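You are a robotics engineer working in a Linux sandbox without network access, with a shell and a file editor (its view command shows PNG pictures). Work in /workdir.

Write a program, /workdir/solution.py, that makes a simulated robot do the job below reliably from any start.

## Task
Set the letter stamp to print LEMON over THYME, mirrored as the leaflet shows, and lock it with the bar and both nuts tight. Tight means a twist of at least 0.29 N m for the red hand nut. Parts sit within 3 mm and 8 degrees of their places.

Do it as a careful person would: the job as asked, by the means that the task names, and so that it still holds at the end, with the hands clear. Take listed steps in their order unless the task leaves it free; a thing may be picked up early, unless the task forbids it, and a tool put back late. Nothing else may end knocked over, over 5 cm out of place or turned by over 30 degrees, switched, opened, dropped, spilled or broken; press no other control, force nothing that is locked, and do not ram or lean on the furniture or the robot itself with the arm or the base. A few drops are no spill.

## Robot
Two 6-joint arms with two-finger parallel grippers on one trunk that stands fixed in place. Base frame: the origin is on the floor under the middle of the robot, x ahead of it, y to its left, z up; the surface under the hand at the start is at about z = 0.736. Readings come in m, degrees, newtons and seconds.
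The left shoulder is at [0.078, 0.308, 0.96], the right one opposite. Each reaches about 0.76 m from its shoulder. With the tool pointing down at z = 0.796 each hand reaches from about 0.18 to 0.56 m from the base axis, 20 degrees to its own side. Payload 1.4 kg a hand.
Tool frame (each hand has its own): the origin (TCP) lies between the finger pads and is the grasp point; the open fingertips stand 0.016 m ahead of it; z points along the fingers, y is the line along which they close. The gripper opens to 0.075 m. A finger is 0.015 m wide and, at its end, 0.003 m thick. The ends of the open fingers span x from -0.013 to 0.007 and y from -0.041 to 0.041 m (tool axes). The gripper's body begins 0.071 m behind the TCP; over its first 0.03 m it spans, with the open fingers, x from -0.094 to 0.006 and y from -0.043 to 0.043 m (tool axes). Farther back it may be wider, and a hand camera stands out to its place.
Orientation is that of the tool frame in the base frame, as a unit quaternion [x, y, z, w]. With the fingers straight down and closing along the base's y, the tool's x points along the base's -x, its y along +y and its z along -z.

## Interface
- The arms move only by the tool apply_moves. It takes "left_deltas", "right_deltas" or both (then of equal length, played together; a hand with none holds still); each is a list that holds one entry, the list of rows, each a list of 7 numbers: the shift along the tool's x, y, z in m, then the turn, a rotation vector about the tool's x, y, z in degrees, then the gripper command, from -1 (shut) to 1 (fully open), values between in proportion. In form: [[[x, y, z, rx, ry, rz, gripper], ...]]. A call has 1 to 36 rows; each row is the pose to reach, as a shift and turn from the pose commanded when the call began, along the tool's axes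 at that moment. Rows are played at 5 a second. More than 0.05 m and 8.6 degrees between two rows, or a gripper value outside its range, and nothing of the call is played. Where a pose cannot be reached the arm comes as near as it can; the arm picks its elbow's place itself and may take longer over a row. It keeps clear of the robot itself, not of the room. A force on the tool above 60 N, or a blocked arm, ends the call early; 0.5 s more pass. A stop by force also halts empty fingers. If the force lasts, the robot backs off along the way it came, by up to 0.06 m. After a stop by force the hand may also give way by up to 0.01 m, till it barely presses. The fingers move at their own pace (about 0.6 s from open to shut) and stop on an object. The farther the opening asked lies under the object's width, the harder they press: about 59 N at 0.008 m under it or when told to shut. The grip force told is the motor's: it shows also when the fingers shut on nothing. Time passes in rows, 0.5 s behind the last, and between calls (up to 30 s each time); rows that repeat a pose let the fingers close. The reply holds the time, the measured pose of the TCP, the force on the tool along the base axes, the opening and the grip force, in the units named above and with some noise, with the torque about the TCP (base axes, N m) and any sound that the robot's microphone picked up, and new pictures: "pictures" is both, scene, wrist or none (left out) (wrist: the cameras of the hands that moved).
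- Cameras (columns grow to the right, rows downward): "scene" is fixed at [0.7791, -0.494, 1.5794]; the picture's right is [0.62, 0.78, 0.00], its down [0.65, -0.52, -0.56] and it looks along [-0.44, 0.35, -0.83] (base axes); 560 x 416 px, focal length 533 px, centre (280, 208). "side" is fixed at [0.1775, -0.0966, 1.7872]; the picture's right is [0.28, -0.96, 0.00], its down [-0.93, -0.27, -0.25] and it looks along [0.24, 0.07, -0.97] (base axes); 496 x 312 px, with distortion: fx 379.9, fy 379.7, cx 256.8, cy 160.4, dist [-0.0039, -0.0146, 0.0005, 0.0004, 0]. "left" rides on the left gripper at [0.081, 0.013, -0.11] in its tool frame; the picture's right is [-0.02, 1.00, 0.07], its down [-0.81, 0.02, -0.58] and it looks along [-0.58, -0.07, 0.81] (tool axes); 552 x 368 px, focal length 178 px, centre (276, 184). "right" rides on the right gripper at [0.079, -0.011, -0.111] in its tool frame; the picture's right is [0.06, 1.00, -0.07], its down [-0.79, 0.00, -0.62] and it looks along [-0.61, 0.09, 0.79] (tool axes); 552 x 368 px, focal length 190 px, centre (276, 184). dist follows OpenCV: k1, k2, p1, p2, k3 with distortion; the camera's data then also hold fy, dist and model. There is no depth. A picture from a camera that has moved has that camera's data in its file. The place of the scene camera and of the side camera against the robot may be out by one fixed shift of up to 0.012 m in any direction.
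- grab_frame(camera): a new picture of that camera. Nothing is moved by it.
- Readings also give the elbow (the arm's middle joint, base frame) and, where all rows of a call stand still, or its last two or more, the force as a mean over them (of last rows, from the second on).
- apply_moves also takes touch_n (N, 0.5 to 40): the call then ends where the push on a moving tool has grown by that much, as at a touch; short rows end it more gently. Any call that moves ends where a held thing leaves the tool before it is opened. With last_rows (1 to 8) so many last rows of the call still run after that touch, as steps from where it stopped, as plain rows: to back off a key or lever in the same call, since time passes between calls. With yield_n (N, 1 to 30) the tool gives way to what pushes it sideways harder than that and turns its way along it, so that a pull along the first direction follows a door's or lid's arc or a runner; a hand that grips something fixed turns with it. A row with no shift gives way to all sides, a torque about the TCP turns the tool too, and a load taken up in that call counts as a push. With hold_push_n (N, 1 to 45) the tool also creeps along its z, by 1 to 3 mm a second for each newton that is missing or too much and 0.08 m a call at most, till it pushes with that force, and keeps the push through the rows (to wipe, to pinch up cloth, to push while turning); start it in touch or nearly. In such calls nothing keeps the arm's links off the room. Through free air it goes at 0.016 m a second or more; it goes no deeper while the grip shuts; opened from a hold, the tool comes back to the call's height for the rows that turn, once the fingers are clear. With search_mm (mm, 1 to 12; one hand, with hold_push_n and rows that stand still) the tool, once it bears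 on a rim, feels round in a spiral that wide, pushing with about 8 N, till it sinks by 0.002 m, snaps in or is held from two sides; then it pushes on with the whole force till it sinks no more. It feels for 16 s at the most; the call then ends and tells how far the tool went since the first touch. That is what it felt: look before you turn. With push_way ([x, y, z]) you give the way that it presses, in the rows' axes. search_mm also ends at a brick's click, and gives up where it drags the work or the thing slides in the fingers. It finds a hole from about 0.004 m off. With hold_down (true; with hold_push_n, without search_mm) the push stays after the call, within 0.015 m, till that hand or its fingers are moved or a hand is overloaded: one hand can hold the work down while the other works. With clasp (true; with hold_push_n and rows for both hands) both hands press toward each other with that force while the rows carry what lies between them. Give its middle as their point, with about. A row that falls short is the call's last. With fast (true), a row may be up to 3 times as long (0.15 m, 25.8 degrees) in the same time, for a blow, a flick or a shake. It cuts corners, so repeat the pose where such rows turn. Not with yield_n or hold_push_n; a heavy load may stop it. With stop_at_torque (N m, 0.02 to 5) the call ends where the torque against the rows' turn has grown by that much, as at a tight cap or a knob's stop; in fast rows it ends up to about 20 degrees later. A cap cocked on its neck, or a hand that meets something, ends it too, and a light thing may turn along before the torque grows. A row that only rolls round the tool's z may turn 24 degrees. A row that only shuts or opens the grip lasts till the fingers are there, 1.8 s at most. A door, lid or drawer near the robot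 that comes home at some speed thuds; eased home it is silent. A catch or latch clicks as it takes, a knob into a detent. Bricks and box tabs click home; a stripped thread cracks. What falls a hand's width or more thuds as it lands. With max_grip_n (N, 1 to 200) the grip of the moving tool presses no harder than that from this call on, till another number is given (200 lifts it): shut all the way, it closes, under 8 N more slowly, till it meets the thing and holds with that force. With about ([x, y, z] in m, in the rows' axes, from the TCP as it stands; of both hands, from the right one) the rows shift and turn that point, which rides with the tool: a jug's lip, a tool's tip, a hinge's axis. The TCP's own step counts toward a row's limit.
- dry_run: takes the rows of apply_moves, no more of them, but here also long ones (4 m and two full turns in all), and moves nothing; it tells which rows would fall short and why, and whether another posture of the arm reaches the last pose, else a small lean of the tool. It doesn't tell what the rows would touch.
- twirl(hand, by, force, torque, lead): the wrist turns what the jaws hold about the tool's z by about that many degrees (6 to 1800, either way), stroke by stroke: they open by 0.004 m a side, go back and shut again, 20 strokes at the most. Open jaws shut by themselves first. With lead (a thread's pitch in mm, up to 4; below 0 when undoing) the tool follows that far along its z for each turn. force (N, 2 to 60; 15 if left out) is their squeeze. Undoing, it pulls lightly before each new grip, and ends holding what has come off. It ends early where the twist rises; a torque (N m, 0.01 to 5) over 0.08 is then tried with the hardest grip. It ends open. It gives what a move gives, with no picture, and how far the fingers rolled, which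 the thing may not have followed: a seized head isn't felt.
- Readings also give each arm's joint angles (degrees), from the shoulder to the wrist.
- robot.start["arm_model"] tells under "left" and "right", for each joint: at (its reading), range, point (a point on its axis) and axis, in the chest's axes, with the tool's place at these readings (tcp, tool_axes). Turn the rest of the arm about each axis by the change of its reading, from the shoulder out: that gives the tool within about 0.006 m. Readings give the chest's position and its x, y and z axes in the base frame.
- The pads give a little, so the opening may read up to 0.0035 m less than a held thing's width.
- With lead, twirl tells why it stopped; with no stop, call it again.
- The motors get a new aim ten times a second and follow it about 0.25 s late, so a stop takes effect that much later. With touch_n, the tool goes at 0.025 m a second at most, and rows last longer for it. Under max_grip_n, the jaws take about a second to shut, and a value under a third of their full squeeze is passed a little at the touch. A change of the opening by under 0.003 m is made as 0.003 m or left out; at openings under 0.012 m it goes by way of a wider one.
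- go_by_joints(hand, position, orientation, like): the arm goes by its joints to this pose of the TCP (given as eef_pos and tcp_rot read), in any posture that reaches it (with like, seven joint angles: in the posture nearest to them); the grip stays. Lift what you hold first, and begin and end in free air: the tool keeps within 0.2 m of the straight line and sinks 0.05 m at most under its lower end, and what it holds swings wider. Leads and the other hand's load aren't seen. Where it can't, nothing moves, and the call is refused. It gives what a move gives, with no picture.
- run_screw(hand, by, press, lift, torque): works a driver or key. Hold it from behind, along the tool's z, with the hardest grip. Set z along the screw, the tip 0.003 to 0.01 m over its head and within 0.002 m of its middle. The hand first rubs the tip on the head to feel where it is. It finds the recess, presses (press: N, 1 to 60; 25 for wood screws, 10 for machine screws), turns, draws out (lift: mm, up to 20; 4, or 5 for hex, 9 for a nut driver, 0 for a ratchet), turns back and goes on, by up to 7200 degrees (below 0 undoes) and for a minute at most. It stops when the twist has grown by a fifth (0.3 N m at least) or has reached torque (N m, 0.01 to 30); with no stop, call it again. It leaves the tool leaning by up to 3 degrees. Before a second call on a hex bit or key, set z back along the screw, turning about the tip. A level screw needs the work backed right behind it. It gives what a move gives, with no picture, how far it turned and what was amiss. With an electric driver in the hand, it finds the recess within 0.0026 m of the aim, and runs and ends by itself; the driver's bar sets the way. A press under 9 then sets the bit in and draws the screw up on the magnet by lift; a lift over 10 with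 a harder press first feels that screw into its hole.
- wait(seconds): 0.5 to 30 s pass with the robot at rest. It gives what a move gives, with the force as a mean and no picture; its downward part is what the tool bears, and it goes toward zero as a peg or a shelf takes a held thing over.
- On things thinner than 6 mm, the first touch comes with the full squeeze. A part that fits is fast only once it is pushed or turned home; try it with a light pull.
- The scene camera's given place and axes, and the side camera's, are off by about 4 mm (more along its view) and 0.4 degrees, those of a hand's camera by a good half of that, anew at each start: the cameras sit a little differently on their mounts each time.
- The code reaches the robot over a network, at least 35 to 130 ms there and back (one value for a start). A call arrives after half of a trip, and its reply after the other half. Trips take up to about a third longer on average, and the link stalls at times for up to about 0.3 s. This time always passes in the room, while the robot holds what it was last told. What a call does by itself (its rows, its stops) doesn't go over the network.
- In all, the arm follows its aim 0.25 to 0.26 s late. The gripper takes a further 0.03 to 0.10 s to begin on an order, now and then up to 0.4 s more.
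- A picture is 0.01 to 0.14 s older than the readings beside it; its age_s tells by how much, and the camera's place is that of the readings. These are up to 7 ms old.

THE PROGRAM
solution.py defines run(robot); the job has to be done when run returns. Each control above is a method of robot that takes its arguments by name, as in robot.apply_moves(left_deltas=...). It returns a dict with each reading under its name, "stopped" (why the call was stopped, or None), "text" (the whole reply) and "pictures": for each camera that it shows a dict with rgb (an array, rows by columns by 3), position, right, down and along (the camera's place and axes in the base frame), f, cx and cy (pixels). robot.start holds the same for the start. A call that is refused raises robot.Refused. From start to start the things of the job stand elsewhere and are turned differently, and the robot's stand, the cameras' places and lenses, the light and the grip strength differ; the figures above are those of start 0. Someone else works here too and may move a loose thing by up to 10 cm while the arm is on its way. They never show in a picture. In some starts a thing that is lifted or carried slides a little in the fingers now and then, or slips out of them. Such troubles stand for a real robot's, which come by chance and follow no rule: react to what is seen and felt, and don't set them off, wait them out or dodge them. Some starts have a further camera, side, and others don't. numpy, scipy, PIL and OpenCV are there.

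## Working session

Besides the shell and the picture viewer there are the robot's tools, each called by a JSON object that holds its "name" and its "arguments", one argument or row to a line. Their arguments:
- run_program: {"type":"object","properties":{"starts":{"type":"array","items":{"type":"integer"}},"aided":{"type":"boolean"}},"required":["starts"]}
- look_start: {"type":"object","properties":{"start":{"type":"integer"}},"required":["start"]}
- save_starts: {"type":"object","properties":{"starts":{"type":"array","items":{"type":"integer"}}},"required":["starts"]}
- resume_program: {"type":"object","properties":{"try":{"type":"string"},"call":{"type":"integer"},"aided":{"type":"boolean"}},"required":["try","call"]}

Start 0 reads:
t: 0.0
left_eef_pos: [0.2859, 0.4184, 0.958]
left_tcp_rot: [-0.004, 1.0, 0.003, -0.006]
left_ft_force: [0.3, 1.2, 0.8]
left_torque: [-0.01, -0.03, 0.01]
left_opening: 0.0752
left_grasp_force: 0.0
left_joint angles: [-23.4, 5.6, 0.0, 103.8, 71.1, 90.6, -23.0]
left_elbow: [0.1019, 0.3181, 1.2231]
right_eef_pos: [0.3303, -0.2663, 0.9609]
right_tcp_rot: [-0.005, 1.0, 0.004, 0.003]
right_ft_force: [-0.9, -0.6, 0.1]
right_torque: [0.01, -0.05, -0.06]
right_opening: 0.0752
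right_grasp_force: 0.0
right_joint angles: [6.0, 9.4, 0.0, 98.6, 71.6, 89.6, 5.5]
right_elbow: [0.123, -0.2929, 1.22]
chest position: [0.0002, 0.0001, 0.9601]
chest axes: [[1.0, 0.0, 0.0], [0.0, 1.0, 0.0], [0.0, 0.0, 1.0]]
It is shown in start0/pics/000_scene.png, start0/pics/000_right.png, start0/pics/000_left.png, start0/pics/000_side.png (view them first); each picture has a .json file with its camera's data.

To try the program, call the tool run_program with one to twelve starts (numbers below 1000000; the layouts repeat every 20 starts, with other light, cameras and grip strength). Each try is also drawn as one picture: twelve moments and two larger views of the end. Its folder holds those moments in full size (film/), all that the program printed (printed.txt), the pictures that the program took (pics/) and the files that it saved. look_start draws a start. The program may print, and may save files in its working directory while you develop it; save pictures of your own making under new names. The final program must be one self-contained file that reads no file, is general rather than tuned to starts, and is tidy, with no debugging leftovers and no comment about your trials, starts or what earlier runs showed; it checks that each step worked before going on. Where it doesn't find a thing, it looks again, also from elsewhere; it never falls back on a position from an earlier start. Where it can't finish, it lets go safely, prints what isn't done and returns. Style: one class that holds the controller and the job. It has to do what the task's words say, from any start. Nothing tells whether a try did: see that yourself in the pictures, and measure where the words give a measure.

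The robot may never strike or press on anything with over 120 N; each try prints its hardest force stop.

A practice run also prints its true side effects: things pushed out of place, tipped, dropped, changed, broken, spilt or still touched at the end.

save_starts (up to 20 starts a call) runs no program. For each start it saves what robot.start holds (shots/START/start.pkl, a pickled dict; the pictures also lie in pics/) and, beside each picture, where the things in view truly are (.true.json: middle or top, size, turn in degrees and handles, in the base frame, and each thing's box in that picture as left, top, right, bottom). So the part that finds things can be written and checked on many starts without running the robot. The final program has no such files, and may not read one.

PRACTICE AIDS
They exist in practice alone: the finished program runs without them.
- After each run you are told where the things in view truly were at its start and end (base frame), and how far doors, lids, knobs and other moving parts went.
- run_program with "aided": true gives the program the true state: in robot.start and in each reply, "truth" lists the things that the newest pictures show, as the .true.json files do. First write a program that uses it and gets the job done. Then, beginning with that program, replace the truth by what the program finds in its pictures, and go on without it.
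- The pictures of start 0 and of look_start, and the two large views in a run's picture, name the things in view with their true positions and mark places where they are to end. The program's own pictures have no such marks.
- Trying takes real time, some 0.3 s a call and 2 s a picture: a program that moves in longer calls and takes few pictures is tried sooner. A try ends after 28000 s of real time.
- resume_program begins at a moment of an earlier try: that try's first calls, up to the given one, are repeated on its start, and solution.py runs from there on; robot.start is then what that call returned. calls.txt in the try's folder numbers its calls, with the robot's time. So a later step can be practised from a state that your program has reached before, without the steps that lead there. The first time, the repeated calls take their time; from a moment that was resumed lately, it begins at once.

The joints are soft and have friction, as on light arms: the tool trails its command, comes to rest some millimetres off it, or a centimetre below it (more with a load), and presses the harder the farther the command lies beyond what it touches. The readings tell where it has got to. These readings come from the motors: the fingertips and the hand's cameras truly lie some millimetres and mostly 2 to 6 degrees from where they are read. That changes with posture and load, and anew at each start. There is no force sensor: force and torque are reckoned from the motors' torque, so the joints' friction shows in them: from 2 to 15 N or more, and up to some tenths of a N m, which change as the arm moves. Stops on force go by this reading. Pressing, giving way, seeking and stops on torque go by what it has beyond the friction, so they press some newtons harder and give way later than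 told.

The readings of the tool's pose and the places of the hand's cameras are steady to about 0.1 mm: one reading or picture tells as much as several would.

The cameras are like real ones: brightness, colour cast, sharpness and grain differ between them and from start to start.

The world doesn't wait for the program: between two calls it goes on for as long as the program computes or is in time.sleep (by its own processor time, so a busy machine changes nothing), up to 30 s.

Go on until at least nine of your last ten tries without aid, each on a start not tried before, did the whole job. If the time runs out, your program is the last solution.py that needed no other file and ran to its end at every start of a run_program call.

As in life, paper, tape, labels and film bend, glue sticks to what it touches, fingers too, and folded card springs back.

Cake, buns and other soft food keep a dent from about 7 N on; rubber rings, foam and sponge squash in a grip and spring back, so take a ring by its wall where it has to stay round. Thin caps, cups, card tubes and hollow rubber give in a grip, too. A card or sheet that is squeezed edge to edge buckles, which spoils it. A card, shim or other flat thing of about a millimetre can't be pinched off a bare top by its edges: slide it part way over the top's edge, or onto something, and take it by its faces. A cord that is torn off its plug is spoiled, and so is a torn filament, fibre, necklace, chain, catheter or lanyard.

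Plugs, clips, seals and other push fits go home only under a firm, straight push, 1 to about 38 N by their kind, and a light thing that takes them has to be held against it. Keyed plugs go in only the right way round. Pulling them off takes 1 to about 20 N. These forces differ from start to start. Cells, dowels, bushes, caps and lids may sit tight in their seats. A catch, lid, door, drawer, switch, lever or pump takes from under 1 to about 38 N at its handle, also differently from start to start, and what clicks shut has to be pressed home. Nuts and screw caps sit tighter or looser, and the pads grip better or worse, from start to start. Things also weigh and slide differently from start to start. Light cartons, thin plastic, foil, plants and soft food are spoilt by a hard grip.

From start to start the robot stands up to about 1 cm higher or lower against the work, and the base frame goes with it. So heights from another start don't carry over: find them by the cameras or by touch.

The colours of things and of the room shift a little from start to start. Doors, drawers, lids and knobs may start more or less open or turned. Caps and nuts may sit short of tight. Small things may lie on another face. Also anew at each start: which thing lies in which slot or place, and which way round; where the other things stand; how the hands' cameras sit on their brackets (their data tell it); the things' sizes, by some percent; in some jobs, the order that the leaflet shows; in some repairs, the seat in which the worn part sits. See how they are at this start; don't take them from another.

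```bash
cd /workdir && ls -laR . | head -50 && cat start0/pics/*.json; nproc; free -g; python3 -V
```

```text
.:
total 16
drwxr-xr-x  4 agent agent 4096 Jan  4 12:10 .
drwxr-xr-x 22 root  root  4096 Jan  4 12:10 ..
drwxr-xr-x  2 agent agent 4096 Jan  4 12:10 pics
drwxr-xr-x  3 agent agent 4096 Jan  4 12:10 start0

./pics:
total 8
drwxr-xr-x 2 agent agent 4096 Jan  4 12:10 .
drwxr-xr-x 4 agent agent 4096 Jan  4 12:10 ..

./start0:
total 12
drwxr-xr-x 3 agent agent 4096 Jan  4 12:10 .
drwxr-xr-x 4 agent agent 4096 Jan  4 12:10 ..
drwxr-xr-x 2 agent agent 4096 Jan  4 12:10 pics

./start0/pics:
total 1168
drwxr-xr-x 2 agent agent   4096 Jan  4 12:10 .
drwxr-xr-x 3 agent agent   4096 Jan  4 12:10 ..
-rw-r--r-- 1 agent agent    199 Jan  1  1970 000_left.json
-rw-r--r-- 1 agent agent 271499 Jan  1  1970 000_left.png
-rw-r--r-- 1 agent agent    198 Jan  1  1970 000_right.json
-rw-r--r-- 1 agent agent 315923 Jan  1  1970 000_right.png
-rw-r--r-- 1 agent agent    193 Jan  1  1970 000_scene.json
-rw-r--r-- 1 agent agent 347359 Jan  1  1970 000_scene.png
-rw-r--r-- 1 agent agent    278 Jan  1  1970 000_side.json
-rw-r--r-- 1 agent agent 228934 Jan  1  1970 000_side.png
{"position": [0.2054, 0.4304, 1.0691], "right": [0.0099, 0.9981, -0.0611], "down": [0.8172, 0.0271, 0.5757], "along": [0.5762, -0.0556, -0.8154], "f": 178.0, "cx": 276.0, "cy": 184.0, "age_s": 0.032}{"position": [0.2505, -0.2784, 1.0712], "right": [-0.0697, 0.9944, 0.0789], "down": [0.7848, 0.0058, 0.6197], "along": [0.6158, 0.105, -0.7808], "f": 190.3, "cx": 276.0, "cy": 184.0, "age_s": 0.026}{"position": [0.7791, -0.494, 1.5794], "right": [0.623, 0.7822, 0.0], "down": [0.6466, -0.515, -0.5628], "along": [-0.4402, 0.3506, -0.8266], "f": 532.7, "cx": 280.0, "cy": 208.0, "age_s": 0.1}{"position": [0.1775, -0.0966, 1.7872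], "right": [0.2793, -0.9602, 0.0], "down": [-0.9309, -0.2708, -0.2452], "along": [0.2354, 0.0685, -0.9695], "f": 379.9, "cx": 256.8, "cy": 160.4, "fy": 379.7, "dist": [-0.0039, -0.0146, 0.0005, 0.0004, 0], "model": "radial", "age_s": 0.058}2
               total        used        free      shared  buff/cache   available
Mem:               3           0           3           0           0           3
Swap:              0           0           0
Python 3.13.15
```

View /workdir/start0/pics/000_scene.png

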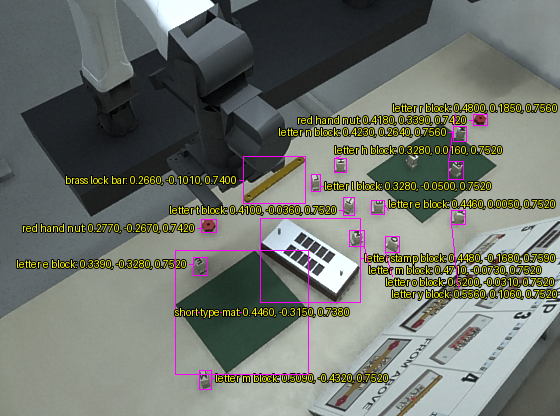

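View /workdir/start0/pics/000_right.png

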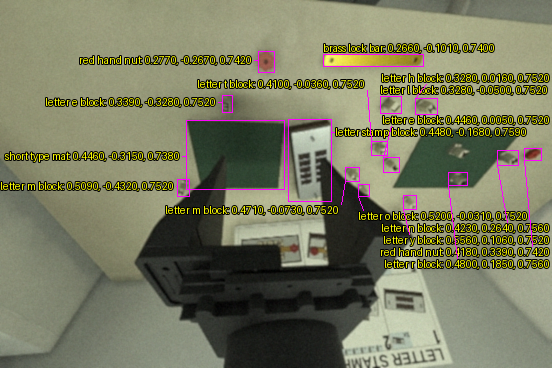

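View /workdir/start0/pics/000_left.png

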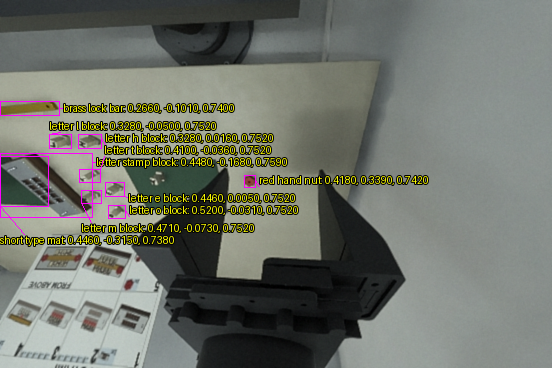

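View /workdir/start0/pics/000_side.png

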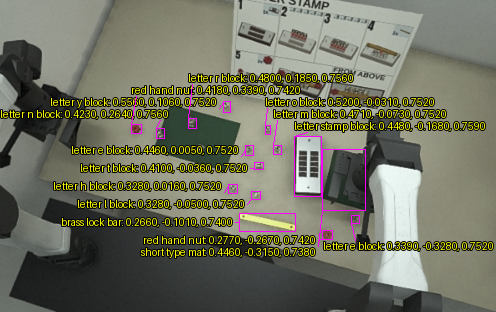

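{"name": "save_starts", "arguments": {
  "starts": [0,1,2,3,4,5,6,7,8,9,10,11,12,13,14,15,16,17,18,19]
}}

```text
shots/0: start.pkl, pics/000_scene.true.json, pics/000_right.true.json, pics/000_left.true.json, pics/000_side.true.json
shots/1: start.pkl, pics/000_scene.true.json, pics/000_right.true.json, pics/000_left.true.json, pics/000_side.true.json
shots/2: start.pkl, pics/000_scene.true.json, pics/000_right.true.json, pics/000_left.true.json, pics/000_side.true.json
shots/3: start.pkl, pics/000_scene.true.json, pics/000_right.true.json, pics/000_left.true.json, pics/000_side.true.json
shots/4: start.pkl, pics/000_scene.true.json, pics/000_right.true.json, pics/000_left.true.json, pics/000_side.true.json
shots/5: start.pkl, pics/000_scene.true.json, pics/000_right.true.json, pics/000_left.true.json, pics/000_side.true.json
shots/6: start.pkl, pics/000_scene.true.json, pics/000_right.true.json, pics/000_left.true.json, pics/000_side.true.json
shots/7: start.pkl, pics/000_scene.true.json, pics/000_right.true.json, pics/000_left.true.json, pics/000_side.true.json
shots/8: start.pkl, pics/000_scene.true.json, pics/000_right.true.json, pics/000_left.true.json, pics/000_side.true.json
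shots/9: start.pkl, pics/000_scene.true.json, pics/000_right.true.json, pics/000_left.true.json, pics/000_side.true.json
shots/10: start.pkl, pics/000_scene.true.json, pics/000_right.true.json, pics/000_left.true.json, pics/000_side.true.json
shots/11: start.pkl, pics/000_scene.true.json, pics/000_right.true.json, pics/000_left.true.json, pics/000_side.true.json
shots/12: start.pkl, pics/000_scene.true.json, pics/000_right.true.json, pics/000_left.true.json, pics/000_side.true.json
shots/13: start.pkl, pics/000_scene.true.json, pics/000_right.true.json, pics/000_left.true.json, pics/000_side.true.json
shots/14: start.pkl, pics/000_scene.true.json, pics/000_right.true.json, pics/000_left.true.json, pics/000_side.true.json
shots/15: start.pkl, pics/000_scene.true.json, pics/000_right.true.json, pics/000_left.true.json, pics/000_side.true.json
shots/16: start.pkl, pics/000_scene.true.json, pics/000_right.true.json, pics/000_left.true.json, pics/000_side.true.json
shots/17: start.pkl, pics/000_scene.true.json, pics/000_right.true.json, pics/000_left.true.json, pics/000_side.true.json
shots/18: start.pkl, pics/000_scene.true.json, pics/000_right.true.json, pics/000_left.true.json, pics/000_side.true.json
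shots/19: start.pkl, pics/000_scene.true.json, pics/000_right.true.json, pics/000_left.true.json, pics/000_side.true.json
```

```bash
cd /workdir && ls -la shots/0 shots/0/pics; cat shots/0/pics/000_scene.true.json; echo; python3 -c "
import pickle
d=pickle.load(open('shots/0/start.pkl','rb'))
for k,v in d.items():
    if k=='pictures':
        for c,p in v.items():
            print(c,{a:(b.shape if a=='rgb' else b) for a,b in p.items()})
    else: print(k,repr(v))
"; pip list 2>/dev/null; which gcc g++ cc
```

```text
shots/0:
total 2344
drwxr-xr-x  3 agent agent    4096 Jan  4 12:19 .
drwxr-xr-x 22 agent agent    4096 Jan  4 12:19 ..
drwxr-xr-x  2 agent agent    4096 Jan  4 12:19 pics
-rw-r--r--  1 agent agent 2387075 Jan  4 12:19 start.pkl

shots/0/pics:
total 1124
drwxr-xr-x 2 agent agent   4096 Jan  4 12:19 .
drwxr-xr-x 3 agent agent   4096 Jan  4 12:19 ..
-rw-r--r-- 1 agent agent    199 Jan  1  1970 000_left.json
-rw-r--r-- 1 agent agent 262682 Jan  1  1970 000_left.png
-rw-r--r-- 1 agent agent   2653 Jan  1  1970 000_left.true.json
-rw-r--r-- 1 agent agent    198 Jan  1  1970 000_right.json
-rw-r--r-- 1 agent agent 299774 Jan  1  1970 000_right.png
-rw-r--r-- 1 agent agent   2834 Jan  1  1970 000_right.true.json
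-rw-r--r-- 1 agent agent    193 Jan  1  1970 000_scene.json
-rw-r--r-- 1 agent agent 330458 Jan  1  1970 000_scene.png
-rw-r--r-- 1 agent agent   2841 Jan  1  1970 000_scene.true.json
-rw-r--r-- 1 agent agent    278 Jan  1  1970 000_side.json
-rw-r--r-- 1 agent agent 207795 Jan  1  1970 000_side.png
-rw-r--r-- 1 agent agent   2812 Jan  1  1970 000_side.true.json
{"time_s": 0.0, "things": [{"name": "letter stamp block", "centre": [0.448, -0.168, 0.759], "size": [0.167, 0.074, 0.045], "yaw": 13.0, "tilt": 0, "foot_top_z": [0.736, 0.782], "box": [260, 218, 360, 302]}, {"name": "letter l block", "centre": [0.328, -0.05, 0.752], "size": [0.013, 0.022, 0.031], "yaw": 63.0, "tilt": 0, "foot_top_z": [0.736, 0.767], "box": [311, 174, 320, 191]}, {"name": "letter e block", "centre": [0.446, 0.005, 0.752], "size": [0.013, 0.022, 0.031], "yaw": -38.0, "tilt": 0, "foot_top_z": [0.736, 0.767], "box": [371, 200, 384, 214]}, {"name": "letter m block", "centre": [0.471, -0.073, 0.752], "size": [0.013, 0.022, 0.031], "yaw": 161.0, "tilt": 0, "foot_top_z": [0.736, 0.767], "box": [349, 230, 364, 246]}, {"name": "letter o block", "centre": [0.52, -0.031, 0.752], "size": [0.013, 0.022, 0.031], "yaw": 110.0, "tilt": 0, "foot_top_z": [0.736, 0.767], "box": [385, 236, 399, 252]}, {"name": "letter n block", "centre": [0.423, 0.264, 0.756], "size": [0.013, 0.022, 0.031], "yaw": 131.0, "tilt": 0, "foot_top_z": [0.74, 0.771], "box": [453, 126, 466, 141]}, {"name": "letter t block", "centre": [0.41, -0.036, 0.752], "size": [0.013, 0.022, 0.031], "yaw": -160.0, "tilt": 0, "foot_top_z": [0.736, 0.767], "box": [343, 197, 354, 215]}, {"name": "letter h block", "centre": [0.328, 0.016, 0.752], "size": [0.013, 0.022, 0.031], "yaw": -36.0, "tilt": 0, "foot_top_z": [0.736, 0.767], "box": [334, 158, 346, 172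]}, {"name": "letter y block", "centre": [0.556, 0.106, 0.752], "size": [0.013, 0.022, 0.031], "yaw": -44.0, "tilt": 0, "foot_top_z": [0.736, 0.767], "box": [451, 210, 465, 224]}, {"name": "letter m block", "centre": [0.509, -0.432, 0.752], "size": [0.013, 0.022, 0.031], "yaw": -114.0, "tilt": 0, "foot_top_z": [0.736, 0.767], "box": [199, 370, 211, 389]}, {"name": "letter e block", "centre": [0.339, -0.328, 0.752], "size": [0.013, 0.022, 0.031], "yaw": 88.0, "tilt": 0, "foot_top_z": [0.736, 0.767], "box": [193, 257, 207, 275]}, {"name": "brass lock bar", "centre": [0.266, -0.101, 0.74], "size": [0.156, 0.015, 0.007], "yaw": -86.0, "tilt": 0, "foot_top_z": [0.736, 0.744], "box": [243, 156, 305, 203]}, {"name": "red hand nut", "centre": [0.418, 0.339, 0.742], "size": [0.023, 0.023, 0.012], "yaw": 141.0, "tilt": 0, "foot_top_z": [0.736, 0.748], "box": [473, 114, 487, 125]}, {"name": "red hand nut", "centre": [0.277, -0.267, 0.742], "size": [0.023, 0.023, 0.012], "yaw": 25.0, "tilt": 0, "foot_top_z": [0.736, 0.748], "box": [201, 219, 216, 232]}, {"name": "short type mat", "centre": [0.446, -0.315, 0.738], "size": [0.17, 0.15, 0.004], "yaw": -90.0, "tilt": 0, "foot_top_z": [0.736, 0.74], "box": [175, 250, 308, 374]}, {"name": "letter r block", "centre": [0.48, 0.185, 0.756], "size": [0.013, 0.022, 0.031], "yaw": -88.0, "tilt": 0, "foot_top_z": [0.74, 0.771], "box": [448, 161, 463, 179]}]}
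stopped None
text 't: 0.0\nleft_eef_pos: [0.2859, 0.4184, 0.958]\nleft_tcp_rot: [-0.004, 1.0, 0.003, -0.006]\nleft_ft_force: [0.3, 1.2, 0.8]\nleft_torque: [-0.01, -0.03, 0.01]\nleft_opening: 0.0752\nleft_grasp_force: 0.0\nleft_joint angles: [-23.4, 5.6, 0.0, 103.8, 71.1, 90.6, -23.0]\nleft_elbow: [0.1019, 0.3181, 1.2231]\nright_eef_pos: [0.3303, -0.2663, 0.9609]\nright_tcp_rot: [-0.005, 1.0, 0.004, 0.003]\nright_ft_force: [-0.9, -0.6, 0.1]\nright_torque: [0.01, -0.05, -0.06]\nright_opening: 0.0752\nright_grasp_force: 0.0\nright_joint angles: [6.0, 9.4, 0.0, 98.6, 71.6, 89.6, 5.5]\nright_elbow: [0.123, -0.2929, 1.22]\nchest position: [0.0002, 0.0001, 0.9601]\nchest axes: [[1.0, 0.0, 0.0], [0.0, 1.0, 0.0], [0.0, 0.0, 1.0]]'
t 0.0
left_eef_pos [0.2859, 0.4184, 0.958]
left_tcp_rot [-0.004, 1.0, 0.003, -0.006]
left_ft_force [0.3, 1.2, 0.8]
left_torque [-0.01, -0.03, 0.01]
left_opening 0.0752
left_grasp_force 0.0
left_joint angles [-23.4, 5.6, 0.0, 103.8, 71.1, 90.6, -23.0]
left_elbow [0.1019, 0.3181, 1.2231]
right_eef_pos [0.3303, -0.2663, 0.9609]
right_tcp_rot [-0.005, 1.0, 0.004, 0.003]
right_ft_force [-0.9, -0.6, 0.1]
right_torque [0.01, -0.05, -0.06]
right_opening 0.0752
right_grasp_force 0.0
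right_joint angles [6.0, 9.4, 0.0, 98.6, 71.6, 89.6, 5.5]
right_elbow [0.123, -0.2929, 1.22]
chest position [0.0002, 0.0001, 0.9601]
chest axes [[1.0, 0.0, 0.0], [0.0, 1.0, 0.0], [0.0, 0.0, 1.0]]
scene {'position': array([ 0.7791, -0.494 ,  1.5794]), 'right': array([0.623 , 0.7822, 0.    ]), 'down': array([ 0.6466, -0.515 , -0.5628]), 'along': array([-0.4402,  0.3506, -0.8266]), 'f': 532.7, 'cx': 280.0, 'cy': 208.0, 'age_s': 0.1, 'rgb': (416, 560, 3)}
right {'position': array([ 0.2505, -0.2784,  1.0712]), 'right': array([-0.0697,  0.9944,  0.0789]), 'down': array([0.7848, 0.0058, 0.6197]), 'along': array([ 0.6158,  0.105 , -0.7808]), 'f': 190.3, 'cx': 276.0, 'cy': 184.0, 'age_s': 0.026, 'rgb': (368, 552, 3)}
left {'position': array([0.2054, 0.4304, 1.0691]), 'right': array([ 0.0099,  0.9981, -0.0611]), 'down': array([0.8172, 0.0271, 0.5757]), 'along': array([ 0.5762, -0.0556, -0.8154]), 'f': 178.0, 'cx': 276.0, 'cy': 184.0, 'age_s': 0.032, 'rgb': (368, 552, 3)}
side {'position': array([ 0.1775, -0.0966,  1.7872]), 'right': array([ 0.2793, -0.9602,  0.    ]), 'down': array([-0.9309, -0.2708, -0.2452]), 'along': array([ 0.2354,  0.0685, -0.9695]), 'f': 379.9, 'cx': 256.8, 'cy': 160.4, 'fy': 379.7, 'dist': array([-0.0039, -0.0146,  0.0005,  0.0004,  0.    ]), 'model': 'radial', 'age_s': 0.058, 'rgb': (312, 496, 3)}
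arm_model {'left': {'at': [-23.42, 5.62, 0.0, 103.8, 71.09, 90.57, -22.96], 'range': [[-148.0, 173.0], [-88.0, 118.0], [0.0, 0.0], [2.0, 175.0], [-88.0, 88.0], [2.0, 178.0], [-118.0, 118.0]], 'point': [[0.06, 0.3, -0.0409], [0.0784, 0.3079, 0.0], [0.0784, 0.3079, 0.0], [0.1021, 0.3182, 0.2627], [0.3324, 0.418, 0.2378], [0.3681, 0.4334, 0.1635], [0.3314, 0.4179, 0.1285]], 'axis': [[0.0, 0.0, -1.0], [-0.3974, 0.9176, 0.0], [0.0, 0.0, 0.0], [-0.3974, 0.9176, 0.0], [-0.3974, 0.9176, 0.0], [0.9176, 0.3974, -0.0091], [0.0123, -0.0055, 0.9999]], 'slides': [False, False, False, False, False, False, False], 'tcp': [0.2858, 0.4183, -0.0019], 'tool_axes': [[-0.9999, -0.008, 0.0122], [-0.0079, 1.0, 0.0056], [-0.0123, 0.0055, -0.9999]]}, 'right': {'at': [6.02, 9.44, 0.0, 98.63, 71.6, 89.6, 5.47], 'range': [[-148.0, 173.0], [-88.0, 118.0], [0.0, 0.0], [2.0, 175.0], [-88.0, 88.0], [2.0, 178.0], [-118.0, 118.0]], 'point': [[0.06, -0.3, -0.0409], [0.0799, -0.2979, 0.0], [0.0799, -0.2979, 0.0], [0.1229, -0.2933, 0.2604], [0.3731, -0.267, 0.2415], [0.4128, -0.2628, 0.1677], [0.3737, -0.2667, 0.1322]], 'axis': [[0.0, 0.0, 1.0], [-0.1048, 0.9945, 0.0], [0.0, 0.0, 0.0], [-0.1048, 0.9945, 0.0], [-0.1048, 0.9945, 0.0], [-0.9945, -0.1048, -0.0059], [0.0051, 0.0076, -1.0]], 'slides': [False, False, False, False, False, False, False], 'tcp': [0.3304, -0.2661, 0.001], 'tool_axes': [[-0.9999, -0.0096, -0.0052], [-0.0096, 0.9999, 0.0076], [0.0051, 0.0076, -1.0]]}}which: no gcc in (/usr/local/sbin:/usr/local/bin:/usr/sbin:/usr/bin:/sbin:/bin)
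which: no g++ in (/usr/local/sbin:/usr/local/bin:/usr/sbin:/usr/bin:/sbin:/bin)
which: no cc in (/usr/local/sbin:/usr/local/bin:/usr/sbin:/usr/bin:/sbin:/bin)
```

```bash
cd /workdir && python3 -c "
import numpy,scipy,cv2,PIL
print(numpy.__version__,scipy.__version__,cv2.__version__,PIL.__version__)
import pkgutil
print([m.name for m in pkgutil.iter_modules() if 'site-packages' in str(m.module_finder)])
"; fc-list 2>/dev/null | head; mkdir -p dev; cat > dev/mont.py <<'E'
import cv2,numpy as np,sys
def mont(ims,cols,scale=1):
    ims=[cv2.imread(i) if isinstance(i,str) else i for i in ims]
    if scale!=1: ims=[cv2.resize(i,None,fx=scale,fy=scale,interpolation=cv2.INTER_CUBIC) for i in ims]
    h=max(i.shape[0] for i in ims);w=max(i.shape[1] for i in ims)
    rows=(len(ims)+cols-1)//cols
    o=np.zeros((rows*h,cols*w,3),np.uint8)
    for k,i in enumerate(ims):
        if i.ndim==2:i=np.dstack([i]*3)
        o[k//cols*h:k//cols*h+i.shape[0],k%cols*w:k%cols*w+i.shape[1]]=i
    return o
if __name__=='__main__':
    cv2.imwrite(sys.argv[1],mont(sys.argv[4:],int(sys.argv[2]),float(sys.argv[3])))
E
python3 dev/mont.py dev/a.png 3 1 shots/{0,1,2,3,4,5,6,7,8}/pics/000_scene.png
python3 dev/mont.py dev/b.png 3 1 shots/{9,10,11,12,13,14,15,16,17,18,19}/pics/000_scene.png
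python3 dev/mont.py dev/c.png 1 3 shots/0/pics/000_scene.png
```

```text
2.3.5 1.16.1 4.12.0 12.3.0
['OpenGL', 'PIL', 'absl', 'etils', 'fsspec', 'glfw', 'importlib_resources', 'mujoco', 'numpy', 'scipy', 'typing_extensions', 'zipp']
```

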